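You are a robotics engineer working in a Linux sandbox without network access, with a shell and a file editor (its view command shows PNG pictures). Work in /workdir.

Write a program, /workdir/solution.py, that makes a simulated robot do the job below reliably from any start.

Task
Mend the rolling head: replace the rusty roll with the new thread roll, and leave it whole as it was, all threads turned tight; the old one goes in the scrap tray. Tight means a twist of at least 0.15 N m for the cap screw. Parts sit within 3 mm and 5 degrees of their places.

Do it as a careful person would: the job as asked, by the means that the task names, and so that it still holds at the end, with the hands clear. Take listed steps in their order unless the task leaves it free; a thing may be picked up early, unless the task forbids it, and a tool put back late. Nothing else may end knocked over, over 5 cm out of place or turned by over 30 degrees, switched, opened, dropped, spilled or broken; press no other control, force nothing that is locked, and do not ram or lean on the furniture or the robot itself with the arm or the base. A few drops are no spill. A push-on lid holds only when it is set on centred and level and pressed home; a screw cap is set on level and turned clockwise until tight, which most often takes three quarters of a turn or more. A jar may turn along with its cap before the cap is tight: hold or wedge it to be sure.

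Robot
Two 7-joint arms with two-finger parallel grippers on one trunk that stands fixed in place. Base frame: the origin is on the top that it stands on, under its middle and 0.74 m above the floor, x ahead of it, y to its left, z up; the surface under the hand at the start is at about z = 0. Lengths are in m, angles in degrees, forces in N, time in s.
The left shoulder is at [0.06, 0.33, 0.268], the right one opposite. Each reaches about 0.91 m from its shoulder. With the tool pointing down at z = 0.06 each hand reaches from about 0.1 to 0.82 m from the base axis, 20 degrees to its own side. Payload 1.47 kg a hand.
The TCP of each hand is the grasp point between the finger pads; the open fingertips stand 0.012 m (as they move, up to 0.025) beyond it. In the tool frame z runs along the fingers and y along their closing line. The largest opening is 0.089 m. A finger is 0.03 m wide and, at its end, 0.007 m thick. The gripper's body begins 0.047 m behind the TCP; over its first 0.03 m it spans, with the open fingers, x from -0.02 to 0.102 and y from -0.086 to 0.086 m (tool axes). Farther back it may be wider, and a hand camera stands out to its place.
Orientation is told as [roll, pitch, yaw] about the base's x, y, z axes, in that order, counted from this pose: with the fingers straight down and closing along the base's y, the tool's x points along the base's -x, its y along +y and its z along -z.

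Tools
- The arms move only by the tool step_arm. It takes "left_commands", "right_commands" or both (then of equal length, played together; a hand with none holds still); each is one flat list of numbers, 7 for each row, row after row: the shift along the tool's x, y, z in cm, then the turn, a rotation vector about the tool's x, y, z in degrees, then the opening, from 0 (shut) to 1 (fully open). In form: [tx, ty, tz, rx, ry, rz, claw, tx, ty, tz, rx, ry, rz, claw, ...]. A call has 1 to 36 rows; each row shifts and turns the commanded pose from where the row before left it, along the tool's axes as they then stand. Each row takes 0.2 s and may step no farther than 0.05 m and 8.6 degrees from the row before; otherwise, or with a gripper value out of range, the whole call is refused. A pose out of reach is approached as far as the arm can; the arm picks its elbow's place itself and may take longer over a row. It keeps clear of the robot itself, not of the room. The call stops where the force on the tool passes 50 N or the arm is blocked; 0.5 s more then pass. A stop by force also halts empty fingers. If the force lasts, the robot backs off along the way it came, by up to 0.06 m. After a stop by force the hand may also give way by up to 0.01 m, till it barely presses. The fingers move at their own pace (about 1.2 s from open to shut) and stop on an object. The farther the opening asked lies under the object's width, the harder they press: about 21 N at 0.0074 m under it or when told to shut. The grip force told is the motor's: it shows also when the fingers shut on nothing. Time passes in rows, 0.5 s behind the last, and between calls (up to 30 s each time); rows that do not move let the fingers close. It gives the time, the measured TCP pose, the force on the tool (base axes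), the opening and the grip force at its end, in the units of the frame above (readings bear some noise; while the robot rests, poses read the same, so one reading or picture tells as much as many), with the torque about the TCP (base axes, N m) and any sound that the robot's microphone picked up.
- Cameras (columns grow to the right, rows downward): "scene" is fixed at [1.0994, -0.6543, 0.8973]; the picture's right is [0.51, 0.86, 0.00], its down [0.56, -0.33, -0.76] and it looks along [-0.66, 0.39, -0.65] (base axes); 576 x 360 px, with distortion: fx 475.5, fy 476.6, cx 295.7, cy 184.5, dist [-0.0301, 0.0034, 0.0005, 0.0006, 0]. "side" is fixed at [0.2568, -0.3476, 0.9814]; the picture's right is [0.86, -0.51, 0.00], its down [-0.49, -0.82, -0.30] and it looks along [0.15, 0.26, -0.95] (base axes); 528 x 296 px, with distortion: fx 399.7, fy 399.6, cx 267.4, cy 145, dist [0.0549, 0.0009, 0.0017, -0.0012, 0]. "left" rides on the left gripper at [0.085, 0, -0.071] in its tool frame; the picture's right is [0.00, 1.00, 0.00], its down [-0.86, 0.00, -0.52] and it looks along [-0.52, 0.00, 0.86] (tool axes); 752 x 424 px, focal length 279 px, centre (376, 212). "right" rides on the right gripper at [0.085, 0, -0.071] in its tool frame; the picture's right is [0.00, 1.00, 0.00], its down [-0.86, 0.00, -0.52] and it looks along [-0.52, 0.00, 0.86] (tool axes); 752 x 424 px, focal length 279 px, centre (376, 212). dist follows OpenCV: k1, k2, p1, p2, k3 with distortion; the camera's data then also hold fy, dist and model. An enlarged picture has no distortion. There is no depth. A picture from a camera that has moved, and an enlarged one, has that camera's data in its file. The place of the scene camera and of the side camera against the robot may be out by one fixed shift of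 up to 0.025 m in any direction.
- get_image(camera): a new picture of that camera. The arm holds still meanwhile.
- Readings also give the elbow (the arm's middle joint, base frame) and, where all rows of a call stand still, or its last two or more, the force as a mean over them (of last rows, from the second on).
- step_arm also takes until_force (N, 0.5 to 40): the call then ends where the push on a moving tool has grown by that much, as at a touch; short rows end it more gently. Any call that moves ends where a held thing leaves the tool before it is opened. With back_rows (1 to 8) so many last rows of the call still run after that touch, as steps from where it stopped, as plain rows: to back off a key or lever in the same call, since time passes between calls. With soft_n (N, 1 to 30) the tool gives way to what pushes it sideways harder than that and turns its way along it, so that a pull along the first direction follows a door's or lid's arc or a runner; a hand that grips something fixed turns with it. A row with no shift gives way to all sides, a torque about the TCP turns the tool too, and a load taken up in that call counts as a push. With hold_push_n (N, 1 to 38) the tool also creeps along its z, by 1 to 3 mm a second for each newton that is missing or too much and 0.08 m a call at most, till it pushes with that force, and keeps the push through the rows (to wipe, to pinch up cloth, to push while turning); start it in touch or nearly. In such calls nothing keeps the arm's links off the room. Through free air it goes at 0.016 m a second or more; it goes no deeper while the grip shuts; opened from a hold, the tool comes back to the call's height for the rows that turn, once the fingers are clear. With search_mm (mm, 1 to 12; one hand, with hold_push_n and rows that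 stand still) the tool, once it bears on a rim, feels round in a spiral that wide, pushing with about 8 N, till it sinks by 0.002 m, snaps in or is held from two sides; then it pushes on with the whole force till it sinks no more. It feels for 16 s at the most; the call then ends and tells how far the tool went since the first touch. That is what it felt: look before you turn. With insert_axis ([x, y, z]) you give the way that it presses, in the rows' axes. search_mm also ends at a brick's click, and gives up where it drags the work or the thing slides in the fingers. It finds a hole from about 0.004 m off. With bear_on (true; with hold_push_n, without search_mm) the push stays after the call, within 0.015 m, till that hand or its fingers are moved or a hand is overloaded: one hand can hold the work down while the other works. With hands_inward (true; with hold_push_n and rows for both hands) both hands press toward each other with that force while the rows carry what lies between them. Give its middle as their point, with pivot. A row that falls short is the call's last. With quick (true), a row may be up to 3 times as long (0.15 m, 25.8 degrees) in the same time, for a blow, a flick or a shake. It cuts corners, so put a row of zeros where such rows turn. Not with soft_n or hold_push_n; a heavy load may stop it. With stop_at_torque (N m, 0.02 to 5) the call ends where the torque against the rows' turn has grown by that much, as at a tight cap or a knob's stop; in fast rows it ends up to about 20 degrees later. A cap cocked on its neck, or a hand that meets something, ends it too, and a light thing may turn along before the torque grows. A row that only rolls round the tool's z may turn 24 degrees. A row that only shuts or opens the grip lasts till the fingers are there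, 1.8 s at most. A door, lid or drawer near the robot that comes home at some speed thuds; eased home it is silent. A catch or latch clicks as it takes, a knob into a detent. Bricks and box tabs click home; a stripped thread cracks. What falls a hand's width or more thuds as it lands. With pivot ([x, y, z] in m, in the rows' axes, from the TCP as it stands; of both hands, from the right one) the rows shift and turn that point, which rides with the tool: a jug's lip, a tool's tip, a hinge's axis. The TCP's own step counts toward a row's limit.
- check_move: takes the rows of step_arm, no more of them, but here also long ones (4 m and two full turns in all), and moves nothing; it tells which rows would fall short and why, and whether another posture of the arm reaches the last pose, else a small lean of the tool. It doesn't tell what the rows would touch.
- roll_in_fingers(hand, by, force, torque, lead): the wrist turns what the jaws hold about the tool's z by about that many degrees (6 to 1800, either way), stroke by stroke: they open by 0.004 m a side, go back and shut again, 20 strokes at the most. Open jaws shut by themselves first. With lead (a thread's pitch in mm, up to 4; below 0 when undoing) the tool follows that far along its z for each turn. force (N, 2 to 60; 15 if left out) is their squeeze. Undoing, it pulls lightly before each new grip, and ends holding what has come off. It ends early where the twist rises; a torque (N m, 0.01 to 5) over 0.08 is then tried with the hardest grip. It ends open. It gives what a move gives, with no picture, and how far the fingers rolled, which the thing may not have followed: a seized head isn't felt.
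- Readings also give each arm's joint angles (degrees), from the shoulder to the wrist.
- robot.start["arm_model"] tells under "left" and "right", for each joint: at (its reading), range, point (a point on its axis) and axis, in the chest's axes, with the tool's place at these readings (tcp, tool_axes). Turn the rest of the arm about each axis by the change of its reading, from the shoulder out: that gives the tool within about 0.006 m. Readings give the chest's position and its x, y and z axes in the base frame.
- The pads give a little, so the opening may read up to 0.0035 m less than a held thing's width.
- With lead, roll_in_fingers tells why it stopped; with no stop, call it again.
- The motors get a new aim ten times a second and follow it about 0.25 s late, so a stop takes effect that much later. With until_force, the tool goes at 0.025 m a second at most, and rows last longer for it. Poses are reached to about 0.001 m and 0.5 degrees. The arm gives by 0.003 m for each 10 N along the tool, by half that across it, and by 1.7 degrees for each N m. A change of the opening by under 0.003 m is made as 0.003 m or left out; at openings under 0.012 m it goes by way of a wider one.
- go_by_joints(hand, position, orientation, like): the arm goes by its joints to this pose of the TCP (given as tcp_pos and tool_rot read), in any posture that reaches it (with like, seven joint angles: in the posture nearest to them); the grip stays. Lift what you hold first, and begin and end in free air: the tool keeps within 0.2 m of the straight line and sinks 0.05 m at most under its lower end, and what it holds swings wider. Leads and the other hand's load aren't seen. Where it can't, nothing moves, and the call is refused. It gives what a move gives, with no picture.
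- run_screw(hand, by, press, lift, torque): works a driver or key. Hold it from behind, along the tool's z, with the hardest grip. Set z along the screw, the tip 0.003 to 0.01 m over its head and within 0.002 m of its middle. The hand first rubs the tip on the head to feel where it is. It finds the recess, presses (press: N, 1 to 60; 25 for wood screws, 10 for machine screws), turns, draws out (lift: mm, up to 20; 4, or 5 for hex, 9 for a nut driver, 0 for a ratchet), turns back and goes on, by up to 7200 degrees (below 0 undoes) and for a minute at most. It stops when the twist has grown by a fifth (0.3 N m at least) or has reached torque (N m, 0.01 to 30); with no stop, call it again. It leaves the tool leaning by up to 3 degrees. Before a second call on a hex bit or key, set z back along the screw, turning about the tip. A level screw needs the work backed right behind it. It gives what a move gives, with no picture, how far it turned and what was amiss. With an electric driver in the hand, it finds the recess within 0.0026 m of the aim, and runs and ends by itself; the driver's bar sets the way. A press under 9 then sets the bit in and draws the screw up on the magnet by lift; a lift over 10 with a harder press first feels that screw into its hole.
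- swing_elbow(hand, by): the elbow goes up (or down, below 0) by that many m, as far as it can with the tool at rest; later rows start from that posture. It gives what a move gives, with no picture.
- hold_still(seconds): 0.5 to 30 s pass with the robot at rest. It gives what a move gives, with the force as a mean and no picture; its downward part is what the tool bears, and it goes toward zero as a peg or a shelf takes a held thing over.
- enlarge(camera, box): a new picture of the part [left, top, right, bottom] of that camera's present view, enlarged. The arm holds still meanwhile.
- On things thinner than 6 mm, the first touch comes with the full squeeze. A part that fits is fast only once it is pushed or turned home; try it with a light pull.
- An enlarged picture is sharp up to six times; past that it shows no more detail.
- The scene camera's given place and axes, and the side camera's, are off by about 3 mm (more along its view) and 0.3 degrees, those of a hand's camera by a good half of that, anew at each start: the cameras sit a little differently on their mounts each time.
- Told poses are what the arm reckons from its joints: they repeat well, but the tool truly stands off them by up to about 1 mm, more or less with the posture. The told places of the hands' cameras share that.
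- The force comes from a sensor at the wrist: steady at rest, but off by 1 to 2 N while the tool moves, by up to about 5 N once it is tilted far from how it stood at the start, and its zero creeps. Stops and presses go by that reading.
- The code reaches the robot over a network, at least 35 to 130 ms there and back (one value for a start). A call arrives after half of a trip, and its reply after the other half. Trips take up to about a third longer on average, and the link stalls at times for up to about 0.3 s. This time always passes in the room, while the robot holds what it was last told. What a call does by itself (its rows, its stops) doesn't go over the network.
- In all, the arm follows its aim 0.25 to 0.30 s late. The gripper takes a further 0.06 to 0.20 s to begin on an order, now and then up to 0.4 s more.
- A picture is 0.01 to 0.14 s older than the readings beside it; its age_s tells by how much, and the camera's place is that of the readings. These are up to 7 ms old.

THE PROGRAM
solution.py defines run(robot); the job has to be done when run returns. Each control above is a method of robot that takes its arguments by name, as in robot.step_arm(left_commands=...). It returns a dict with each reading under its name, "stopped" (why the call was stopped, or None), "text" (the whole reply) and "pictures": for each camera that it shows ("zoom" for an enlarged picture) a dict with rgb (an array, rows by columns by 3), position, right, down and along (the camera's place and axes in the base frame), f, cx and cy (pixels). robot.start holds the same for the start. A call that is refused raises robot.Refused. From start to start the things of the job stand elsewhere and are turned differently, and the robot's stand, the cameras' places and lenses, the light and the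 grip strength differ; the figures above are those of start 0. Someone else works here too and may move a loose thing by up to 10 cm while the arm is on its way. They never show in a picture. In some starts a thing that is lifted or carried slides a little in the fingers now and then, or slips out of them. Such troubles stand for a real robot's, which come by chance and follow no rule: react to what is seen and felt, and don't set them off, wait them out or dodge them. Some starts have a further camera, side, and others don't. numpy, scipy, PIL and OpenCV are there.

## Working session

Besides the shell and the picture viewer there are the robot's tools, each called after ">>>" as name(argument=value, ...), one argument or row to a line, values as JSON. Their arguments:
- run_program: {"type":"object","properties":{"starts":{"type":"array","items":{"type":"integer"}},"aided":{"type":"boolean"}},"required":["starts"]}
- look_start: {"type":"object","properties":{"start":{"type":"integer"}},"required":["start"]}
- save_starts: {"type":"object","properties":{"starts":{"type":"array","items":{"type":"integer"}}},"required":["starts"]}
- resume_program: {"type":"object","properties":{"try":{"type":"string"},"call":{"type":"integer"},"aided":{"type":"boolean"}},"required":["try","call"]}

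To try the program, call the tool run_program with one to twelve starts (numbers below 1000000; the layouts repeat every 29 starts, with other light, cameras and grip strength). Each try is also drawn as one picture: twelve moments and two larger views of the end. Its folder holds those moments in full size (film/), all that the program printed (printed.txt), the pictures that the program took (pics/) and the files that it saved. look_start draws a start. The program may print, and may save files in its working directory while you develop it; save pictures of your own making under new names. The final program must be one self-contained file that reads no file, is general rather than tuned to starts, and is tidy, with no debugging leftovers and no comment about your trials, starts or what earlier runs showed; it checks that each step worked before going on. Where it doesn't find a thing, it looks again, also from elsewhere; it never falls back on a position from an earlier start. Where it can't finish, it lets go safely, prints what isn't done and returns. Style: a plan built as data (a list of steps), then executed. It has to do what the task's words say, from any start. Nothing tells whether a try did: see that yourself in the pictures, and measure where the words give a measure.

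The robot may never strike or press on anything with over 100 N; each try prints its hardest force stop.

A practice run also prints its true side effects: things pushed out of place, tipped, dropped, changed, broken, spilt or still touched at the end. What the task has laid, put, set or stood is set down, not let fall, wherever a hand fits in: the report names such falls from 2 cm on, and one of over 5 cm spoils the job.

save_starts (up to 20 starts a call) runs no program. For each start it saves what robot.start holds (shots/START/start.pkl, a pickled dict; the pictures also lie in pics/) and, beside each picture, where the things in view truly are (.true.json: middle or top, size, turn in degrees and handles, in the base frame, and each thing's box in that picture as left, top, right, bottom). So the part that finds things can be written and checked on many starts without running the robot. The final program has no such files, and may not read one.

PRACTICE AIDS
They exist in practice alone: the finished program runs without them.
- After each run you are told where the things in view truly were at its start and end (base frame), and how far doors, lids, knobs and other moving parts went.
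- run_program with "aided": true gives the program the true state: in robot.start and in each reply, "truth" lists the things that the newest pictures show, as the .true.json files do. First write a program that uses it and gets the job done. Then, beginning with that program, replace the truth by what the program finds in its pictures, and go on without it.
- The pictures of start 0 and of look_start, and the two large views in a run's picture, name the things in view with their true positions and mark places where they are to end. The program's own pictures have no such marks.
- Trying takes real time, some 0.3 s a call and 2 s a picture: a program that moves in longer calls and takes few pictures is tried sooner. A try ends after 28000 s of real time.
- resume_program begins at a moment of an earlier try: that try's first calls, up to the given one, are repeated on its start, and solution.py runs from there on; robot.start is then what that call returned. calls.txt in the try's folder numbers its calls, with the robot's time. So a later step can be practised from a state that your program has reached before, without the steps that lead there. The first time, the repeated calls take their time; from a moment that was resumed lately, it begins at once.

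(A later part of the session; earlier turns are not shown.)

View /workdir/view/m_scene0.png

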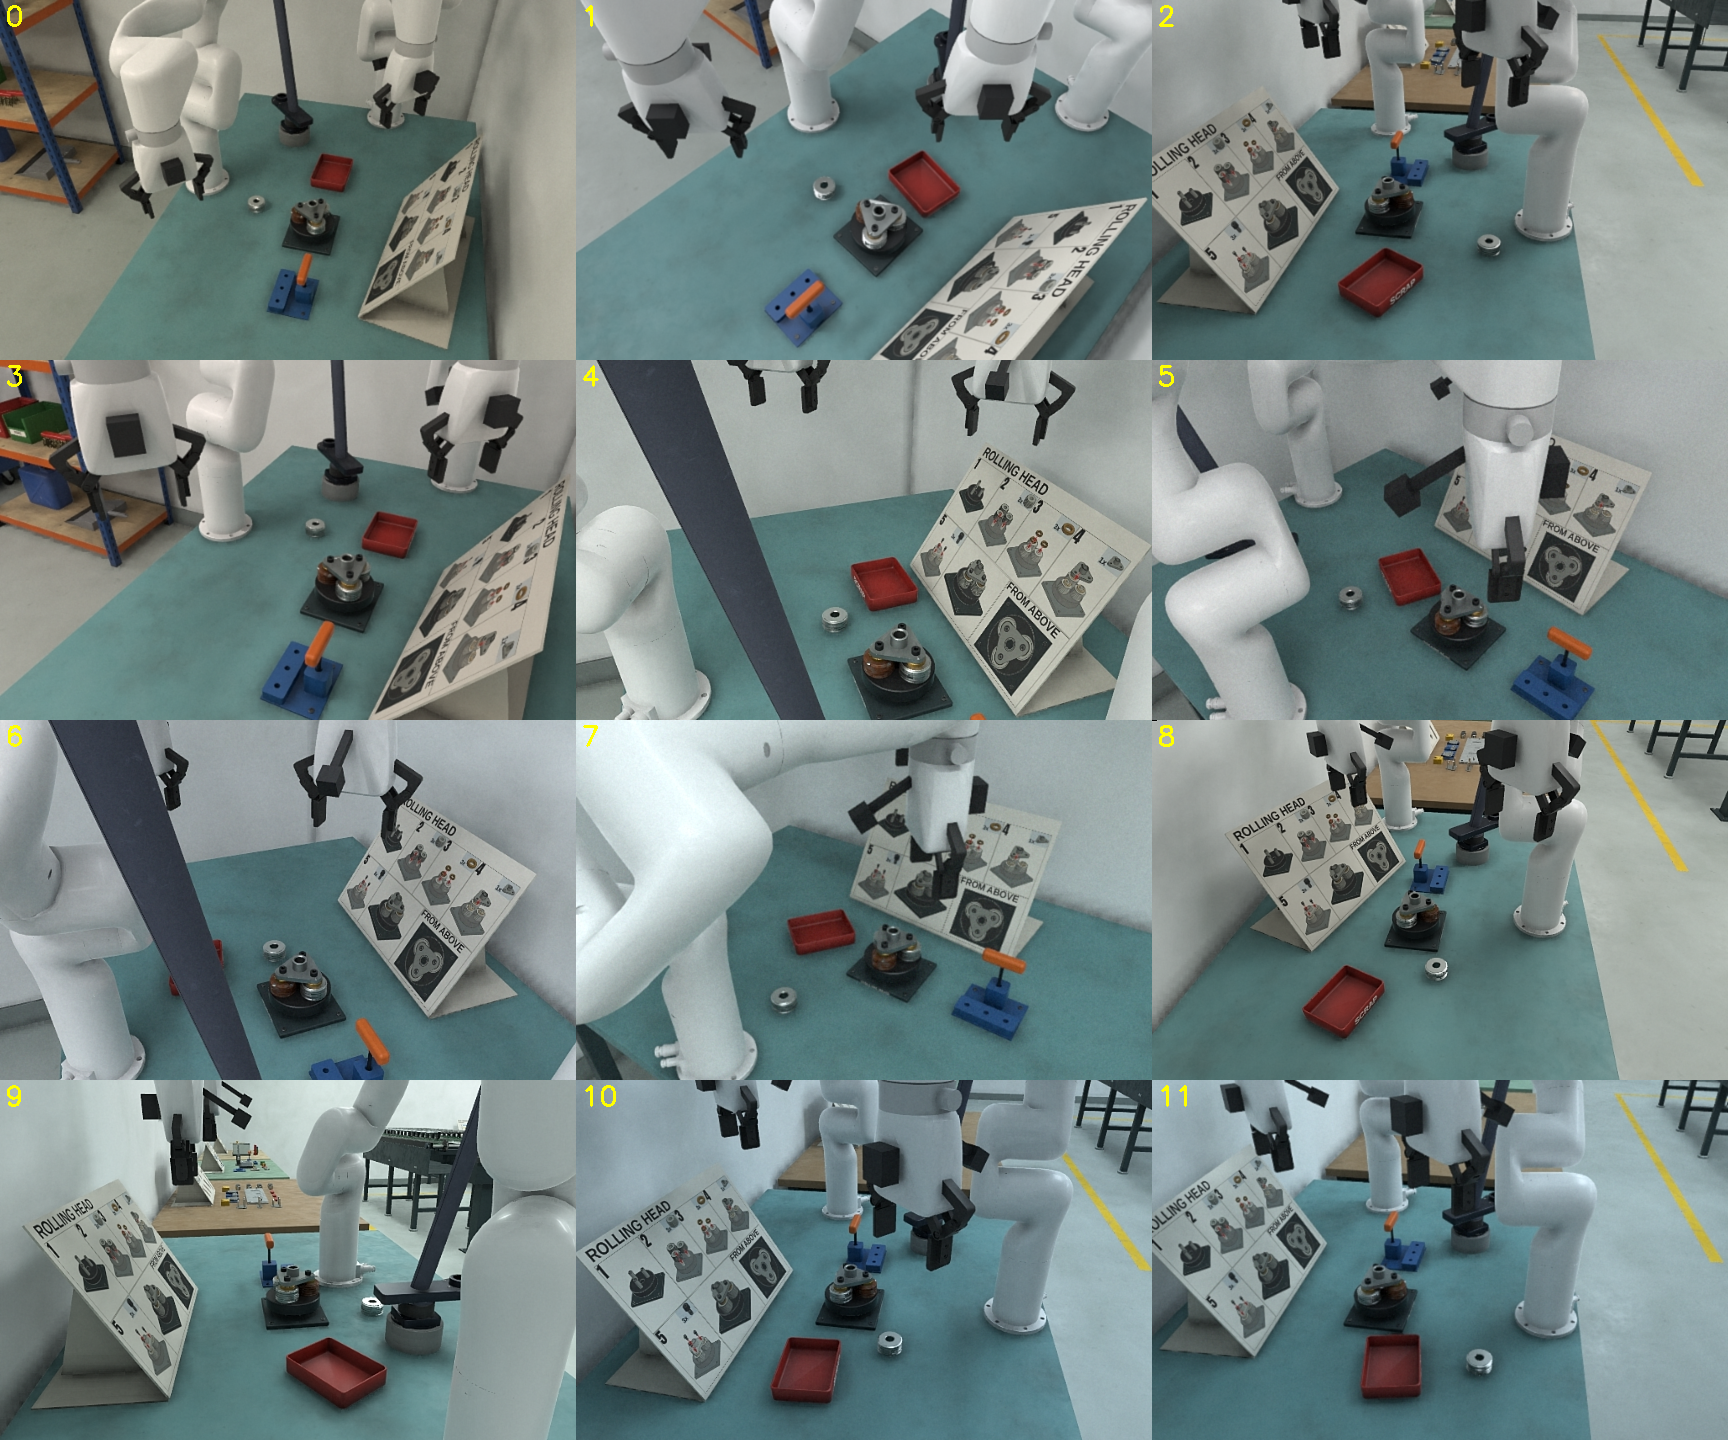

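View /workdir/view/m_side0.png

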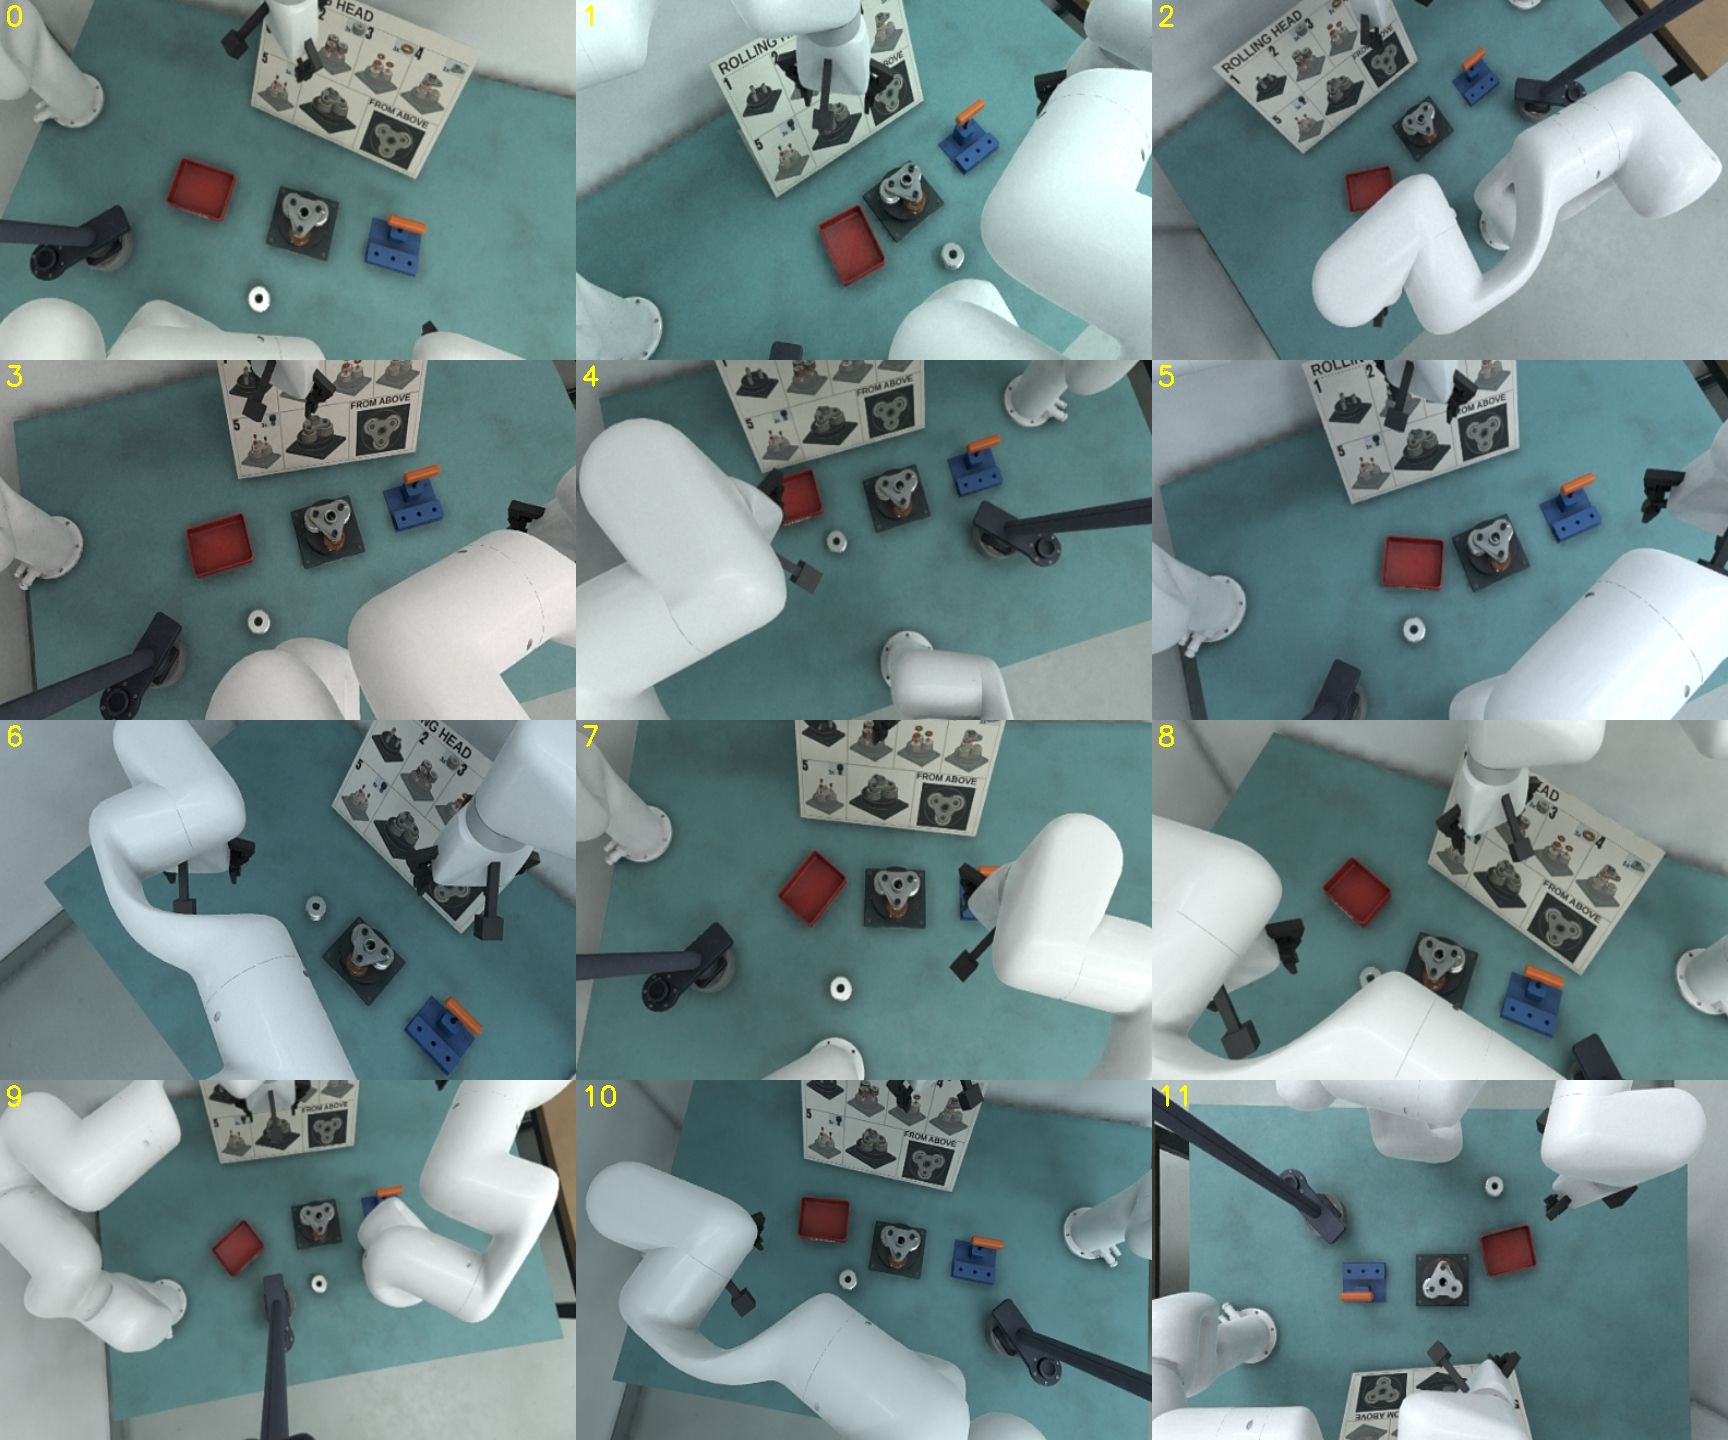

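```bash
cd /workdir; cat > tools/lib.py <<'E'
import numpy as np, cv2, pickle
from scipy.spatial.transform import Rotation as Rot
R0=np.diag([-1.,1,-1])
def rot(rpy): return Rot.from_euler('xyz',rpy,degrees=True).as_matrix()@R0
def down(yaw,pitch=0,roll=0): return Rot.from_euler('xyz',[roll,pitch,yaw],degrees=True).as_matrix()@R0
class Arm:
    def __init__(s,robot,hand):
        s.r=robot; s.h=hand; s.last=robot.start; s.sync(); s.claw=min(1,s.last[hand+'_finger_gap']/0.0889)
    def sync(s):
        s.p=np.array(s.last[s.h+'_tcp_pos'],float); s.R=rot(s.last[s.h+'_tool_rot'])
    @property
    def pos(s): return np.array(s.last[s.h+'_tcp_pos'],float)
    def rows(s,p,R=None,claw=None,step=.04,deg=8):
        R=s.R if R is None else R; claw=s.claw if claw is None else claw
        p=np.array(p,float)
        rv=Rot.from_matrix(s.R.T@R).as_rotvec()
        n=max(1,int(np.ceil(max(np.linalg.norm(p-s.p)/step,np.degrees(np.linalg.norm(rv))/deg)-1e-9)))
        out=[];d=(p-s.p)/n;Rc=s.R;dR=Rot.from_rotvec(rv/n).as_matrix()
        for i in range(n):
            out.append([*(Rc.T@d*100),*np.degrees(rv/n),claw]);Rc=Rc@dR
        s.p=p;s.R=R;s.claw=claw
        return out
    def send(s,rows,**k):
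        for i in range(0,len(rows),36):
            s.last=s.r.step_arm(**{s.h+'_commands':[float(x) for r in rows[i:i+36] for x in r]},**k)
            if s.last['stopped']: print('STOP',s.last['stopped']); s.sync(); break
        return s.last
    def go(s,p,R=None,claw=None,step=.04,deg=8,**k): return s.send(s.rows(p,R,claw,step,deg),**k)
    def still(s,n=1,claw=None,**k):
        if claw is not None: s.claw=claw
        return s.send([[0,0,0,0,0,0,s.claw]]*n,**k)
    def show(s,tag=''):
        l=s.last;h=s.h
        print(tag,'t',l['clock'],'pos',l[h+'_tcp_pos'],'cmd',np.round(s.p,4).tolist(),'rot',l[h+'_tool_rot'],'F',l[h+'_wrist_force'],'M',l[h+'_moment'],'gap',l[h+'_finger_gap'],'gf',l[h+'_grasp_force'],'J',l[h+'_joint angles'])
def save(name,rep):
    for c,p in rep['pictures'].items():
        cv2.imwrite(f'{name}_{c}.png',p['rgb'][...,::-1])
    pickle.dump(rep,open(name+'.pkl','wb'))
def project(c,P):
    d=np.asarray(P,float)-c['position'];z=d@c['along']
    return np.stack([c['cx']+c['f']*(d@c['right'])/z,c['cy']+c.get('fy',c['f'])*(d@c['down'])/z],-1)
E
cat > tools/e1.py <<'E'
def run(robot):
    a=Arm(robot,'right')
    r=a.go([0.36,-0.21,0.25],down(45))
    print(r['text']); print(r.keys(), r['pictures'].keys())
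    r=robot.get_image(camera='right'); save('a',r); print(r['text'])
    # leaflet
    a.go([0.39,-0.20,0.27],down(40,-40)); a.show()
    r=robot.get_image(camera='right'); save('b',r)
    r=robot.enlarge(camera='right',box=[150,30,600,330]); save('b2',r); print(r['text']); print({k:(v if k!='rgb' else v.shape) for k,v in r['pictures']['zoom'].items()})
    H=np.array([0.389,-0.177,0.09])
    a.go([0.389,-0.177,0.2],down(45))
    a.go([0.389,-0.177,0.14],down(45)); a.show()
    r=robot.get_image(camera='right'); save('c',r)
    u=project(r['pictures']['right'],H)
    r=robot.enlarge(camera='right',box=[int(u[0]-110),int(u[1]-90),int(u[0]+110),int(u[1]+110)]); save('c2',r);print({k:(v if k!='rgb' else v.shape) for k,v in r['pictures']['zoom'].items()})
    a.go([0.389,-0.177,0.2],down(45))
    a.go([0.54,-0.316,0.2],down(45))
    a.go([0.54,-0.316,0.15],down(45)); a.show()
    r=robot.get_image(camera='right'); save('d',r)
    u=project(r['pictures']['right'],[0.54,-0.316,0.05])
    r=robot.enlarge(camera='right',box=[int(u[0]-110),int(u[1]-90),int(u[0]+110),int(u[1]+130)]); save('d2',r)
    a.go([0.54,-0.316,0.25],down(45))
    print(r.get('truth'))
E
cat tools/lib.py tools/e1.py > solution.py
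```

```text
(no output)
```

>>> run_program(
  starts=[0],
  aided=true,
)

```text
start 0: the program ran to its end; ended at 13 s after 15 calls; force stops 0; side effects: none; picture: runs/003_start0/film.png
truly, at the start (base frame, m): thread roll middle [0.233, -0.257, 0.013], turned 141.0 degrees; bronze thrust washer middle [0.367, -0.199, 0.073], turned -45.0 degrees; thread roll middle [0.419, -0.185, 0.057], turned -45.0 degrees; bronze thrust washer middle [0.419, -0.185, 0.073], turned -45.0 degrees; thread roll middle [0.381, -0.147, 0.057], turned -45.0 degrees; bronze thrust washer middle [0.381, -0.147, 0.073], turned -45.0 degrees; front plate middle [0.383, -0.182, 0.089], turned -45.0 degrees; cap screw middle [0.367, -0.199, 0.082], turned -45.0 degrees; cap screw middle [0.419, -0.185, 0.082], turned -45.0 degrees; cap screw middle [0.381, -0.147, 0.082], turned -45.0 degrees; rusty roll middle [0.367, -0.199, 0.057], turned -45.0 degrees; scrap tray top [0.226, -0.005, 0.004], turned -47.0 degrees; leaflet middle [0.615, -0.003, 0.133], turned -54.0 degrees; tee handled hex key middle [0.555, -0.301, 0.058], turned -45.0 degrees; scrap tray middle [0.226, -0.005, 0.015], turned -47.0 degrees
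truly, at the end (base frame, m): thread roll middle [0.233, -0.257, 0.013], turned 141.0 degrees; bronze thrust washer middle [0.367, -0.199, 0.073], turned -45.0 degrees; thread roll middle [0.419, -0.185, 0.057], turned -45.0 degrees; bronze thrust washer middle [0.419, -0.185, 0.073], turned -45.0 degrees; thread roll middle [0.381, -0.147, 0.057], turned -45.0 degrees; bronze thrust washer middle [0.381, -0.147, 0.073], turned -45.0 degrees; front plate middle [0.383, -0.182, 0.089], turned -45.0 degrees; cap screw middle [0.367, -0.199, 0.082], turned -45.0 degrees; cap screw middle [0.419, -0.185, 0.082], turned -45.0 degrees; cap screw middle [0.381, -0.147, 0.082], turned -45.0 degrees; rusty roll middle [0.367, -0.199, 0.057], turned -45.0 degrees; scrap tray top [0.226, -0.005, 0.004], turned -47.0 degrees; tee handled hex key middle [0.555, -0.301, 0.058], turned -45.0 degrees; leaflet middle [0.615, -0.003, 0.133], turned -54.0 degrees; scrap tray middle [0.226, -0.005, 0.015], turned -47.0 degrees
55e-01, -6.000e-04]), 'down': array([0.603 , 0.6061, 0.5186]), 'along': array([ 0.3663,  0.3672, -0.855 ]), 'f': 591.0, 'cx': 376.0, 'cy': 148.4, 'age_s': 0.041, 'rgb': (424, 752, 3)}
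 t 11.7 pos [0.5397, -0.3157, 0.1499] cmd [0.54, -0.316, 0.15] rot [0.0, 0.0, 45.1] F [-0.2, 0.2, 0.0] M [-0.02, -0.03, 0.01] gap 0.0889 gf 0.0 J [-57.2, 14.8, 61.7, 121.3, -16.4, 52.8, 148.6]
[{'name': 'thread roll', 'centre': [0.233, -0.257, 0.013], 'size': [0.046, 0.046, 0.026], 'yaw': 141.0, 'tilt': 0, 'foot_top_z': [0.0, 0.026]}, {'name': 'bronze thrust washer', 'centre': [0.367, -0.199, 0.073], 'size': [0.03, 0.03, 0.006], 'yaw': -45.0, 'tilt': 0, 'foot_top_z': [0.07, 0.076]}, {'name': 'thread roll', 'centre': [0.419, -0.185, 0.057], 'size': [0.046, 0.046, 0.026], 'yaw': -45.0, 'tilt': 0, 'foot_top_z': [0.044, 0.07]}, {'name': 'bronze thrust washer', 'centre': [0.419, -0.185, 0.073], 'size': [0.03, 0.03, 0.006], 'yaw': -45.0, 'tilt': 0, 'foot_top_z': [0.07, 0.076]}, {'name': 'thread roll', 'centre': [0.381, -0.147, 0.057], 'size': [0.046, 0.046, 0.026], 'yaw': -45.0, 'tilt': 0, 'foot_top_z': [0.044, 0.07]}, {'name': 'bronze thrust washer', 'centre': [0.381, -0.147, 0.073], 'size': [0.03, 0.03, 0.006], 'yaw': -45.0, 'tilt': 0, 'foot_top_z': [0.07, 0.076]}, {'name': 'front plate', 'centre': [0.383, -0.182, 0.089], 'size': [0.081, 0.074, 0.026], 'yaw': -45.0, 'tilt': 0, 'foot_top_z': [0.076, 0.102]}, {'name': 'cap screw', 'centre': [0.367, -0.199, 0.082], 'size': [0.013, 0.013, 0.021], 'yaw': -45.0, 'tilt': 0, 'foot_top_z': [0.071, 0.092]}, {'name': 'cap screw', 'centre': [0.419, -0.185, 0.082], 'size': [0.013, 0.013, 0.021], 'yaw': -45.0, 'tilt': 0, 'foot_top_z': [0.071, 0.092]}, {'name': 'cap screw', 'centre': [0.381, -0.147, 0.082], 'size': [0.013, 0.013, 0.021], 'yaw': -45.0, 'tilt': 0, 'foot_top_z': [0.071, 0.092]}, {'name': 'rusty roll', 'centre': [0.367, -0.199, 0.057], 'size': [0.046, 0.046, 0.026], 'yaw': -45.0, 'tilt': 0, 'foot_top_z': [0.044, 0.07]}, {'name':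 'scrap tray', 'top': [0.226, -0.005, 0.004], 'size': [0.124, 0.094], 'yaw': -47.0}, {'name': 'tee handled hex key', 'centre': [0.555, -0.301, 0.058], 'size': [0.076, 0.018, 0.108], 'yaw': -45.0, 'tilt': 0, 'foot_top_z': [0.004, 0.112]}, {'name': 'leaflet', 'centre': [0.615, -0.003, 0.133], 'size': [0.42, 0.193, 0.265], 'yaw': -54.0, 'tilt': 0, 'foot_top_z': [0.0, 0.265]}, {'name': 'scrap tray', 'centre': [0.226, -0.005, 0.015], 'size': [0.13, 0.1, 0.03], 'yaw': -47.0, 'tilt': 0, 'foot_top_z': [0.0, 0.03]}]
```

```bash
cd /workdir; ls -R runs/003_start0 | head -60; cut -c1-400 runs/003_start0/printed.txt | head -70; cat runs/003_start0/calls.txt | cut -c1-200
```

```text
runs/003_start0:
a.pkl
a_right.png
b.pkl
b2.pkl
b2_zoom.png
b_right.png
c.pkl
c2.pkl
c2_zoom.png
c_right.png
calls.txt
d.pkl
d2.pkl
d2_zoom.png
d_right.png
film
film.png
pics
printed.txt
solution.py

runs/003_start0/film:
00_0s.png
01_0s.png
02_6s.png
03_6s.png
04_6s.png
05_6s.png
06_12s.png
07_12s.png
08_12s.png
09_12s.png
10_13s.png
11_13s.png

runs/003_start0/pics:
000_left.json
000_left.png
000_right.json
000_right.png
000_scene.json
000_scene.png
000_side.json
000_side.png
002_right.json
002_right.png
004_right.json
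004_right.png
005_zoom.json
005_zoom.png
009_right.json
009_right.png
010_zoom.json
010_zoom.png
015_right.json
015_right.png
016_zoom.json
016_zoom.png
clock: 2.4
left_tcp_pos: [0.4629, 0.0041, 0.3351]
left_tool_rot: [0.0, 0.0, 0.0]
left_wrist_force: [0.0, 0.0, 0.0]
left_moment: [0.0, 0.0, 0.0]
left_finger_gap: 0.0889
left_grasp_force: 0.0
left_joint angles: [27.3, 8.1, 12.8, 89.8, -1.8, 82.3, -139.7]
left_elbow: [0.136, 0.277, 0.5511]
right_tcp_pos: [0.3596, -0.2092, 0.2497]
right_tool_rot: [-0.2, 0.3, 45.0]
right_wrist_force: [-0.1, -0.4, 0.2]
right_moment: [0.06, -0.03, 0.01]
right_finger_gap: 0.0889
right_grasp_force: 0.0
right_joint angles: [-32.2, -43.1, 43.0, 139.2, 28.3, 76.9, 130.1]
right_elbow: [-0.0669, -0.208, 0.5081]
right joints allow a turn about the tool's z of: [60.0, -360.0]
chest position: [0.0, 0.0, 0.2679]
chest axes: [[1.0, 0.0, 0.0], [0.0, 1.0, 0.0], [0.0, 0.0, 1.0]]
dict_keys(['stopped', 'text', 'clock', 'left_tcp_pos', 'left_tool_rot', 'left_wrist_force', 'left_moment', 'left_finger_gap', 'left_grasp_force', 'left_joint angles', 'left_elbow', 'right_tcp_pos', 'right_tool_rot', 'right_wrist_force', 'right_moment', 'right_finger_gap', 'right_grasp_force', 'right_joint angles', 'right_elbow', "right joints allow a turn about the tool's z of", 'chest position', 
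taken
 t 4.3 pos [0.39, -0.2002, 0.2701] cmd [0.39, -0.2, 0.27] rot [0.1, -39.9, 40.2] F [-0.6, 0.0, 0.1] M [-0.01, -0.07, -0.04] gap 0.0889 gf 0.0 J [-17.8, -56.9, 27.2, 161.2, 61.5, 52.2, 112.7]
1.41 times; it has an f, cx and cy of its own
{'position': array([ 0.3059, -0.2725,  0.2695]), 'right': array([-0.6476,  0.7621,  0.0012]), 'down': array([0.2474, 0.2087, 0.9462]), 'along': array([ 0.7208,  0.613 , -0.3237]), 'f': 394.0, 'cx': 377.4, 'cy': 257.2, 'age_s': 0.04, 'rgb': (424, 752, 3)}
 t 7.4 pos [0.3888, -0.177, 0.1402] cmd [0.389, -0.177, 0.14] rot [0.1, 0.1, 45.1] F [-0.1, 0.2, 0.3] M [-0.01, -0.02, 0.0] gap 0.0889 gf 0.0 J [-39.9, -28.8, 63.2, 144.7, 32.2, 54.0, 134.7]
{'position': array([ 0.3286, -0.2382,  0.2109]), 'right': array([-7.087e-01,  7.055e-01, -6.000e-04]), 'down': array([0.603 , 0.6061, 0.5186]), 'along': array([ 0.3663,  0.3672, -0.855 ]), 'f': 591.0, 'cx': 376.0, 'cy': 148.4, 'age_s': 0.041, 'rgb': (424, 752, 3)}
 t 11.7 pos [0.5397, -0.3157, 0.1499] cmd [0.54, -0.316, 0.15] rot [0.0, 0.0, 45.1] F [-0.2, 0.2, 0.0] M [-0.02, -0.03, 0.01] gap 0.0889 gf 0.0 J [-57.2, 14.8, 61.7, 121.3, -16.4, 52.8, 148.6]
[{'name': 'thread roll', 'centre': [0.233, -0.257, 0.013], 'size': [0.046, 0.046, 0.026], 'yaw': 141.0, 'tilt': 0, 'foot_top_z': [0.0, 0.026]}, {'name': 'bronze thrust washer', 'centre': [0.367, -0.199, 0.073], 'size': [0.03, 0.03, 0.006], 'yaw': -45.0, 'tilt': 0, 'foot_top_z': [0.07, 0.076]}, {'name': 'thread roll', 'centre': [0.419, -0.185, 0.057], 'size': [0.046, 0.046, 0.026], 'yaw': -45.0, 't
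1 2.4 s step_arm
2 2.5 s get_image
3 4.3 s step_arm
4 4.4 s get_image
5 4.5 s enlarge
6 6.4 s step_arm
7 7.4 s step_arm
8 7.5 s get_image
9 7.6 s enlarge
10 8.6 s step_arm
11 10.6 s step_arm
12 11.7 s step_arm
13 11.7 s get_image
14 11.8 s enlarge
15 13.1 s step_arm
```

View /workdir/runs/003_start0/b2_zoom.png

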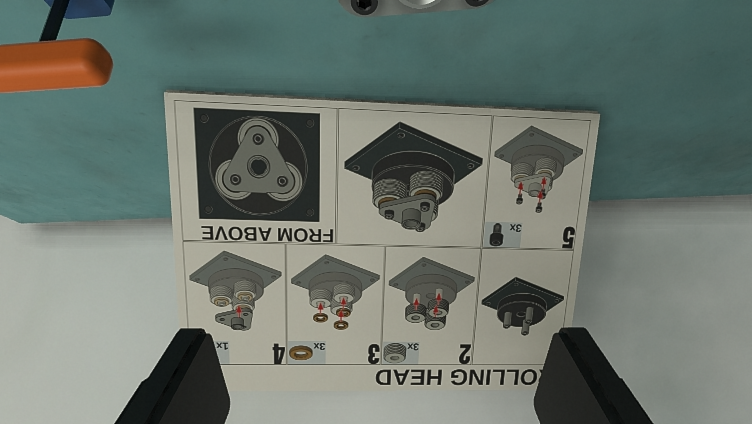

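View /workdir/runs/003_start0/c2_zoom.png

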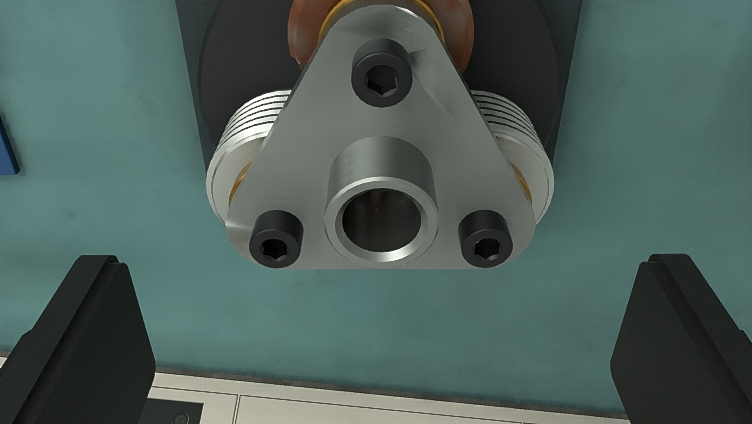

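View /workdir/runs/003_start0/d2_zoom.png

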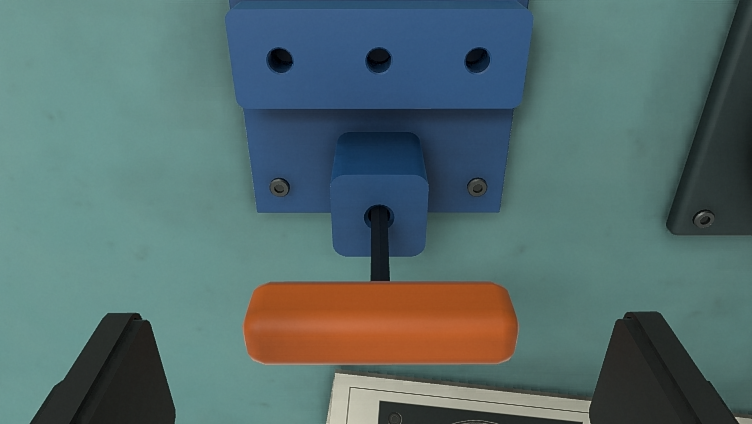

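View /workdir/runs/003_start0/c_right.png

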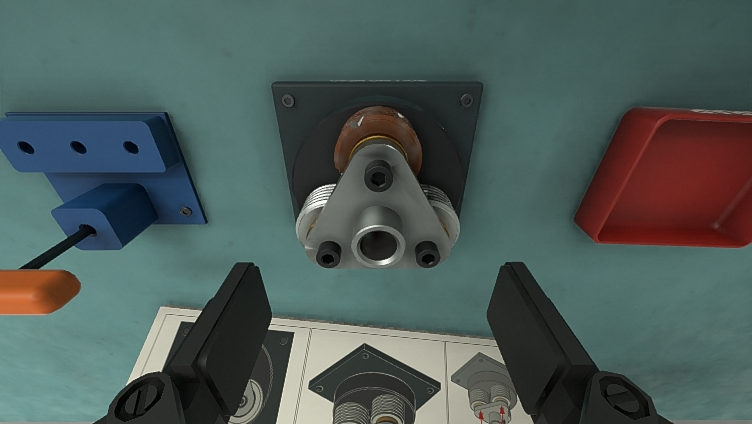

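```bash
cd /workdir; cat >> tools/lib.py <<'E'
import builtins
_log=open('log.txt','w')
def print(*a): builtins.print(*a,file=_log,flush=True)
def extra(r): return ' | '.join(l for l in r['text'].split('\n') if not l.startswith(('left_','right_','chest','clock')))
def zoom(robot,a,P,name,half=70):
    R=rot(a.last[a.h+'_tool_rot']);c=dict(position=a.pos+R@[.085,0,-.071],right=R@[0,1,0],down=R@[-.855,0,-.5186],along=R@[-.5186,0,.855],f=278.8,cx=376,cy=212)
    u=project(c,P);w=half*752/424
    r=robot.enlarge(camera=a.h,box=[int(u[0]-w),int(max(0,u[1]-half)),int(u[0]+w),int(min(424,u[1]+half))]);save(name,r);return r
def truth(robot,names,cam='side'):
    r=robot.get_image(camera=cam)
    for t in r.get('truth',[]):
        if any(n in t['name'] for n in names) and 'centre' in t: print('   T',t['name'],t['centre'],t['yaw'],t['tilt'],t['foot_top_z'])
H=np.array([0.38891,-0.17678,0]);HR=Rot.from_euler('z',-45,degrees=True).as_matrix()
def hf(x,y,z): return H+HR@[x,y,z]
SC=[(0.031*np.cos(np.radians(t)),0.031*np.sin(np.radians(t))) for t in (-90,30,150)]
E
cat > tools/e2.py <<'E'
def run(robot):
    a=Arm(robot,'right')
    a.go([0.36,-0.38,0.1],down(0))
    for cl in (1,.8,.6,.4,.3,.2,.1,0):
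        a.go([0.36,-0.38,0.032]); a.still(1,claw=cl); a.still(1)
        r=a.go([0.36,-0.38,0.0],step=.001,until_force=2); a.sync(); a.show('touch %.1f'%cl); print(extra(r))
    a.go([0.36,-0.38,0.2],claw=.5)
    K=hf(.205,.030,.103)
    a.go(K+[0,0,.08],down(-45)); zoom(robot,a,K,'k0',100)
    a.go(K,step=.02); a.still(1);a.show('at key')
    r=a.still(1,claw=0); a.show('grip');print(extra(r))
    zoom(robot,a,K-[0,0,.04],'k1',100)
    a.go(K+[0,0,.11],step=.02); a.still(2); a.show('lift')
    zoom(robot,a,a.pos-[0,0,.099],'k2',40)
    truth(robot,['key'],'scene')
    S=hf(*SC[0],.092+.099+.006)
    a.go(S+[0,0,.02]); a.go(S,step=.01); a.still(1); a.show('over')
    zoom(robot,a,a.pos-[0,0,.099],'k3',40)
    r=robot.run_screw(hand='right',by=-360,press=10,lift=5); a.last=r; a.sync(); a.show('undo'); print(extra(r)); print(list(r))
    zoom(robot,a,a.pos-[0,0,.099],'k4',40)
    truth(robot,['key','screw'],'right')
E
cat tools/lib.py tools/e2.py > solution.py
```

```text
(no output)
```

>>> run_program(
  starts=[0],
  aided=true,
)

```text
start 0: the program ran to its end; ended at 65 s after 51 calls; force stops 0; side effects: none; picture: runs/004_start0/film.png
truly, at the start (base frame, m): thread roll middle [0.233, -0.257, 0.013], turned 141.0 degrees; bronze thrust washer middle [0.367, -0.199, 0.073], turned -45.0 degrees; thread roll middle [0.419, -0.185, 0.057], turned -45.0 degrees; bronze thrust washer middle [0.419, -0.185, 0.073], turned -45.0 degrees; thread roll middle [0.381, -0.147, 0.057], turned -45.0 degrees; bronze thrust washer middle [0.381, -0.147, 0.073], turned -45.0 degrees; front plate middle [0.383, -0.182, 0.089], turned -45.0 degrees; cap screw middle [0.367, -0.199, 0.082], turned -45.0 degrees; cap screw middle [0.419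, -0.185, 0.082], turned -45.0 degrees; cap screw middle [0.381, -0.147, 0.082], turned -45.0 degrees; rusty roll middle [0.367, -0.199, 0.057], turned -45.0 degrees; scrap tray top [0.226, -0.005, 0.004], turned -47.0 degrees; leaflet middle [0.615, -0.003, 0.133], turned -54.0 degrees; tee handled hex key middle [0.555, -0.301, 0.058], turned -45.0 degrees; scrap tray middle [0.226, -0.005, 0.015], turned -47.0 degrees
truly, at the end (base frame, m): thread roll middle [0.233, -0.257, 0.013], turned 141.0 degrees; bronze thrust washer middle [0.367, -0.199, 0.073], turned -45.0 degrees; thread roll middle [0.419, -0.185, 0.057], turned -45.0 degrees; bronze thrust washer middle [0.419, -0.185, 0.073], turned -45.0 degrees; thread roll middle [0.381, -0.147, 0.057], turned -45.0 degrees; bronze thrust washer middle [0.381, -0.147, 0.073], turned -45.0 degrees; front plate middle [0.383, -0.182, 0.089], turned -45.0 degrees; cap screw middle [0.367, -0.199, 0.082], turned -45.0 degrees; cap screw middle [0.419, -0.185, 0.082], turned -45.0 degrees; cap screw middle [0.381, -0.147, 0.082], turned -45.0 degrees; rusty roll middle [0.367, -0.199, 0.057], turned -45.0 degrees; scrap tray top [0.226, -0.005, 0.004], turned -47.0 degrees; tee handled hex key middle [0.555, -0.301, 0.058], turned -45.0 degrees; leaflet middle [0.615, -0.003, 0.133], turned -54.0 degrees; scrap tray middle [0.226, -0.005, 0.015], turned -47.0 degrees
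```

```bash
cd /workdir; d=$(ls -d runs/* | tail -1); echo $d; cat $d/log.txt; tail -12 $d/calls.txt
```

```text
runs/004_start0
STOP stopped in row 22 (right hand): the force on the tool changed by as much as was asked; the commanded pose now lies on the row's line, as far along as the tool got
touch 1.0 t 9.4 pos [0.3603, -0.3797, 0.0122] cmd [0.3603, -0.3797, 0.0122] rot [0.0, 0.0, 0.0] F [0.0, 0.1, 0.7] M [0.04, -0.05, 0.0] gap 0.0889 gf 0.1 J [-64.1, -0.9, 55.3, 162.7, 2.4, 17.8, 168.9]
right joints allow a turn about the tool's z of: [50.0, -340.0] | stopped in row 22 (right hand): the force on the tool changed by as much as was asked; the commanded pose now lies on the row's line, as far along as the tool got
STOP stopped in row 16 (right hand): the force on the tool changed by as much as was asked; the commanded pose now lies on the row's line, as far along as the tool got
touch 0.8 t 16.1 pos [0.3599, -0.3804, 0.0184] cmd [0.3599, -0.3804, 0.0184] rot [0.0, 0.0, 0.0] F [-0.2, 0.0, 0.6] M [-0.02, -0.05, 0.0] gap 0.071 gf 0.6 J [-63.3, -3.6, 56.0, 162.6, 9.0, 19.6, 164.2]
right joints allow a turn about the tool's z of: [50.0, -340.0] | stopped in row 16 (right hand): the force on the tool changed by as much as was asked; the commanded pose now lies on the row's line, as far along as the tool got
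STOP stopped in row 12 (right hand): the force on the tool changed by as much as was asked; the commanded pose now lies on the row's line, as far along as the tool got
touch 0.6 t 21.8 pos [0.3601, -0.3795, 0.0226] cmd [0.3601, -0.3795, 0.0226] rot [0.0, 0.0, 0.0] F [-0.1, 0.0, 0.4] M [0.01, -0.03, 0.01] gap 0.0526 gf 0.1 J [-62.1, -5.2, 55.6, 162.6, 12.2, 20.8, 162.0]
right joints allow a turn about the tool's z of: [50.0, -340.0] | stopped in row 12 (right hand): the force on the tool changed by as much as was asked; the commanded pose now lies on the row's line, as far along as the tool got
STOP stopped in row 10 (right hand): the force on the tool changed by as much as was asked; the commanded pose now lies on the row's line, as far along as the tool got
touch 0.4 t 27.2 pos [0.3604, -0.3801, 0.0248] cmd [0.3604, -0.3801, 0.0248] rot [0.0, -0.1, 0.0] F [0.1, -0.1, 0.5] M [0.01, -0.01, 0.0] gap 0.0359 gf 0.0 J [-61.5, -6.0, 55.2, 162.5, 13.5, 21.4, 160.9]
right joints allow a turn about the tool's z of: [50.0, -340.0] | stopped in row 10 (right hand): the force on the tool changed by as much as was asked; the commanded pose now lies on the row's line, as far along as the tool got
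STOP stopped in row 9 (right hand): the force on the tool changed by as much as was asked; the commanded pose now lies on the row's line, as far along as the tool got
touch 0.3 t 32.4 pos [0.3601, -0.3802, 0.0251] cmd [0.3601, -0.3802, 0.0251] rot [0.0, -0.1, 0.0] F [0.2, -0.1, 0.7] M [0.0, -0.01, 0.0] gap 0.0269 gf 0.0 J [-61.3, -6.2, 55.1, 162.5, 13.9, 21.5, 160.7]
right joints allow a turn about the tool's z of: [50.0, -340.0] | stopped in row 9 (right hand): the force on the tool changed by as much as was asked; the commanded pose now lies on the row's line, as far along as the tool got
STOP stopped in row 8 (right hand): the force on the tool changed by as much as was asked; the commanded pose now lies on the row's line, as far along as the tool got
touch 0.2 t 37.5 pos [0.3596, -0.3804, 0.0255] cmd [0.3596, -0.3804, 0.0255] rot [0.0, -0.1, 0.1] F [0.0, 0.2, -0.1] M [-0.02, 0.0, 0.0] gap 0.0179 gf 0.0 J [-61.1, -6.4, 54.9, 162.6, 14.2, 21.6, 160.4]
right joints allow a turn about the tool's z of: [50.0, -340.0] | stopped in row 8 (right hand): the force on the tool changed by as much as was asked; the commanded pose now lies on the row's line, as far along as the tool got
STOP stopped in row 9 (right hand): the force on the tool changed by as much as was asked; the commanded pose now lies on the row's line, as far along as the tool got
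touch 0.1 t 42.8 pos [0.3602, -0.3796, 0.0251] cmd [0.3602, -0.3796, 0.0251] rot [0.0, -0.1, 0.1] F [0.2, 0.1, 0.6] M [-0.01, -0.01, 0.0] gap 0.0082 gf 0.1 J [-61.1, -6.2, 55.1, 162.5, 13.9, 21.5, 160.7]
right joints allow a turn about the tool's z of: [50.0, -340.0] | stopped in row 9 (right hand): the force on the tool changed by as much as was asked; the commanded pose now lies on the row's line, as far along as the tool got
STOP stopped in row 10 (right hand): the force on the tool changed by as much as was asked; the commanded pose now lies on the row's line, as far along as the tool got
touch 0.0 t 48.0 pos [0.3601, -0.3795, 0.0244] cmd [0.3601, -0.3795, 0.0244] rot [0.0, -0.1, 0.1] F [0.2, 0.5, 0.6] M [-0.02, 0.01, 0.0] gap 0.0 gf 17.4 J [-61.2, -6.0, 55.1, 162.6, 13.7, 21.3, 160.9]
right joints allow a turn about the tool's z of: [50.0, -340.0] | stopped in row 10 (right hand): the force on the tool changed by as much as was asked; the commanded pose now lies on the row's line, as far along as the tool got
at key t 55.5 pos [0.5405, -0.3066, 0.1408] cmd [0.5551, -0.3005, 0.103] rot [-0.2, 0.1, -42.1] F [-0.2, 0.2, -0.4] M [-0.04, -0.03, 0.01] gap 0.0445 gf 0.0 J [-115.1, -103.3, 63.8, 114.8, 91.6, 119.2, 175.6]
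grip t 57.4 pos [0.5405, -0.3066, 0.1407] cmd [0.5551, -0.3005, 0.103] rot [-0.2, 0.1, -41.9] F [0.0, 0.3, -0.3] M [-0.06, -0.01, 0.0] gap 0.0 gf 17.4 J [-115.0, -103.2, 63.8, 114.9, 91.5, 119.1, 175.4]
right joints allow a turn about the tool's z of: [0.0, -350.0]
lift t 60.3 pos [0.5408, -0.3067, 0.2502] cmd [0.5551, -0.3005, 0.213] rot [-0.2, 0.1, -41.9] F [-0.2, 0.4, 0.0] M [-0.05, -0.04, 0.0] gap 0.0 gf 16.5 J [-120.6, -90.7, 54.8, 104.1, 80.8, 124.2, 174.5]
   T tee handled hex key [0.555, -0.301, 0.058] -45.0 0 [0.004, 0.112]
over t 64.2 pos [0.3472, -0.2162, 0.2352] cmd [0.367, -0.1987, 0.197] rot [-0.2, 0.1, -41.9] F [-0.2, 0.1, 0.0] M [-0.01, -0.02, 0.01] gap 0.0 gf 17.0 J [-91.2, -107.6, 42.3, 135.3, 65.4, 135.3, 172.7]
undo t 64.3 pos [0.3472, -0.2162, 0.2352] cmd [0.3472, -0.2162, 0.2352] rot [-0.2, 0.1, -41.9] F [0.0, 0.1, 0.0] M [0.0, 0.01, 0.01] gap 0.0 gf 17.4 J [-91.2, -107.6, 42.3, 135.3, 65.4, 135.3, 172.7]
turned: 0.0 | stopped: shut, and nothing is held
['stopped', 'text', 'clock', 'left_tcp_pos', 'left_tool_rot', 'left_wrist_force', 'left_moment', 'left_finger_gap', 'left_grasp_force', 'left_joint angles', 'left_elbow', 'right_tcp_pos', 'right_tool_rot', 'right_wrist_force', 'right_moment', 'right_finger_gap', 'right_grasp_force', 'right_joint angles', 'right_elbow', 'chest position', 'chest axes', 'turned', 'truth', 'pictures']
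   T cap screw [0.367, -0.199, 0.082] -45.0 0 [0.071, 0.092]
   T cap screw [0.419, -0.185, 0.082] -45.0 0 [0.071, 0.092]
   T cap screw [0.381, -0.147, 0.082] -45.0 0 [0.071, 0.092]
   T tee handled hex key [0.555, -0.301, 0.058] -45.0 0 [0.004, 0.112]
40 57.4 s enlarge
41 59.3 s step_arm
42 60.3 s step_arm
43 60.4 s enlarge
44 60.5 s get_image
45 62.3 s step_arm
46 63.4 s step_arm
47 64.2 s step_arm
48 64.2 s enlarge
49 64.3 s run_screw
50 64.4 s enlarge
51 64.5 s get_image
```

```bash
cd /workdir; cat >> tools/lib.py <<'E'
def tip(gap): return 0.0254-(0.0542-np.sqrt(0.0542**2-((gap-0.018)/2)**2))
def yaw_now(a):
    sh=np.array([.06,.33 if a.h=='left' else -.33]);d=a.p[:2]-sh
    j=a.last[a.h+'_joint angles'][6]*(1 if a.h=='left' else -1)
    g=np.degrees(np.arctan2(d[1],d[0]))+180+j
    y=np.degrees(np.arctan2(-a.R[0,1],a.R[1,1]))
    return y+360*round((g-y)/360)
def goy(a,p,yaw,claw=None,step=.04,**k):
    y0=yaw_now(a);n=int(np.ceil(abs(yaw-y0)/90+1e-9));p0=a.p.copy();rows=[]
    for i in range(1,n+1): rows+=a.rows(p0+(np.array(p)-p0)*i/n,down(y0+(yaw-y0)*i/n),claw,step)
    return a.send(rows,**k)
E
cat > tools/e3.py <<'E'
def run(robot):
    a=Arm(robot,'right')
    K=hf(.205,.030,.103)
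    goy(a,K+[0,0,.08],135,claw=.5); a.show(); zoom(robot,a,K,'k0',100)
    a.go(K,step=.02); a.still(1);a.show('at key')
    r=a.still(1,claw=0); a.show('grip');print(extra(r))
    zoom(robot,a,K-[0,0,.04],'k1',100)
    a.go(K+[0,0,.11],step=.02); a.still(2); a.show('lift')
    zoom(robot,a,a.pos-[0,0,.099],'k2',40)
    truth(robot,['key'],'scene')
    S=hf(*SC[0],.092+.099+.006)
    a.go(S+[0,0,.02]); a.go(S,step=.01); a.still(1); a.show('over')
    zoom(robot,a,a.pos-[0,0,.099],'k3',40)
    for i in range(3):
        r=robot.run_screw(hand='right',by=-360,press=10,lift=5); a.last=r; a.sync(); a.show('undo'); print(extra(r)); 
        zoom(robot,a,hf(*SC[0],.092),'k4%d'%i,40)
        truth(robot,['key','screw'],'right')
E
cat tools/lib.py tools/e3.py > solution.py
```

```text
(no output)
```

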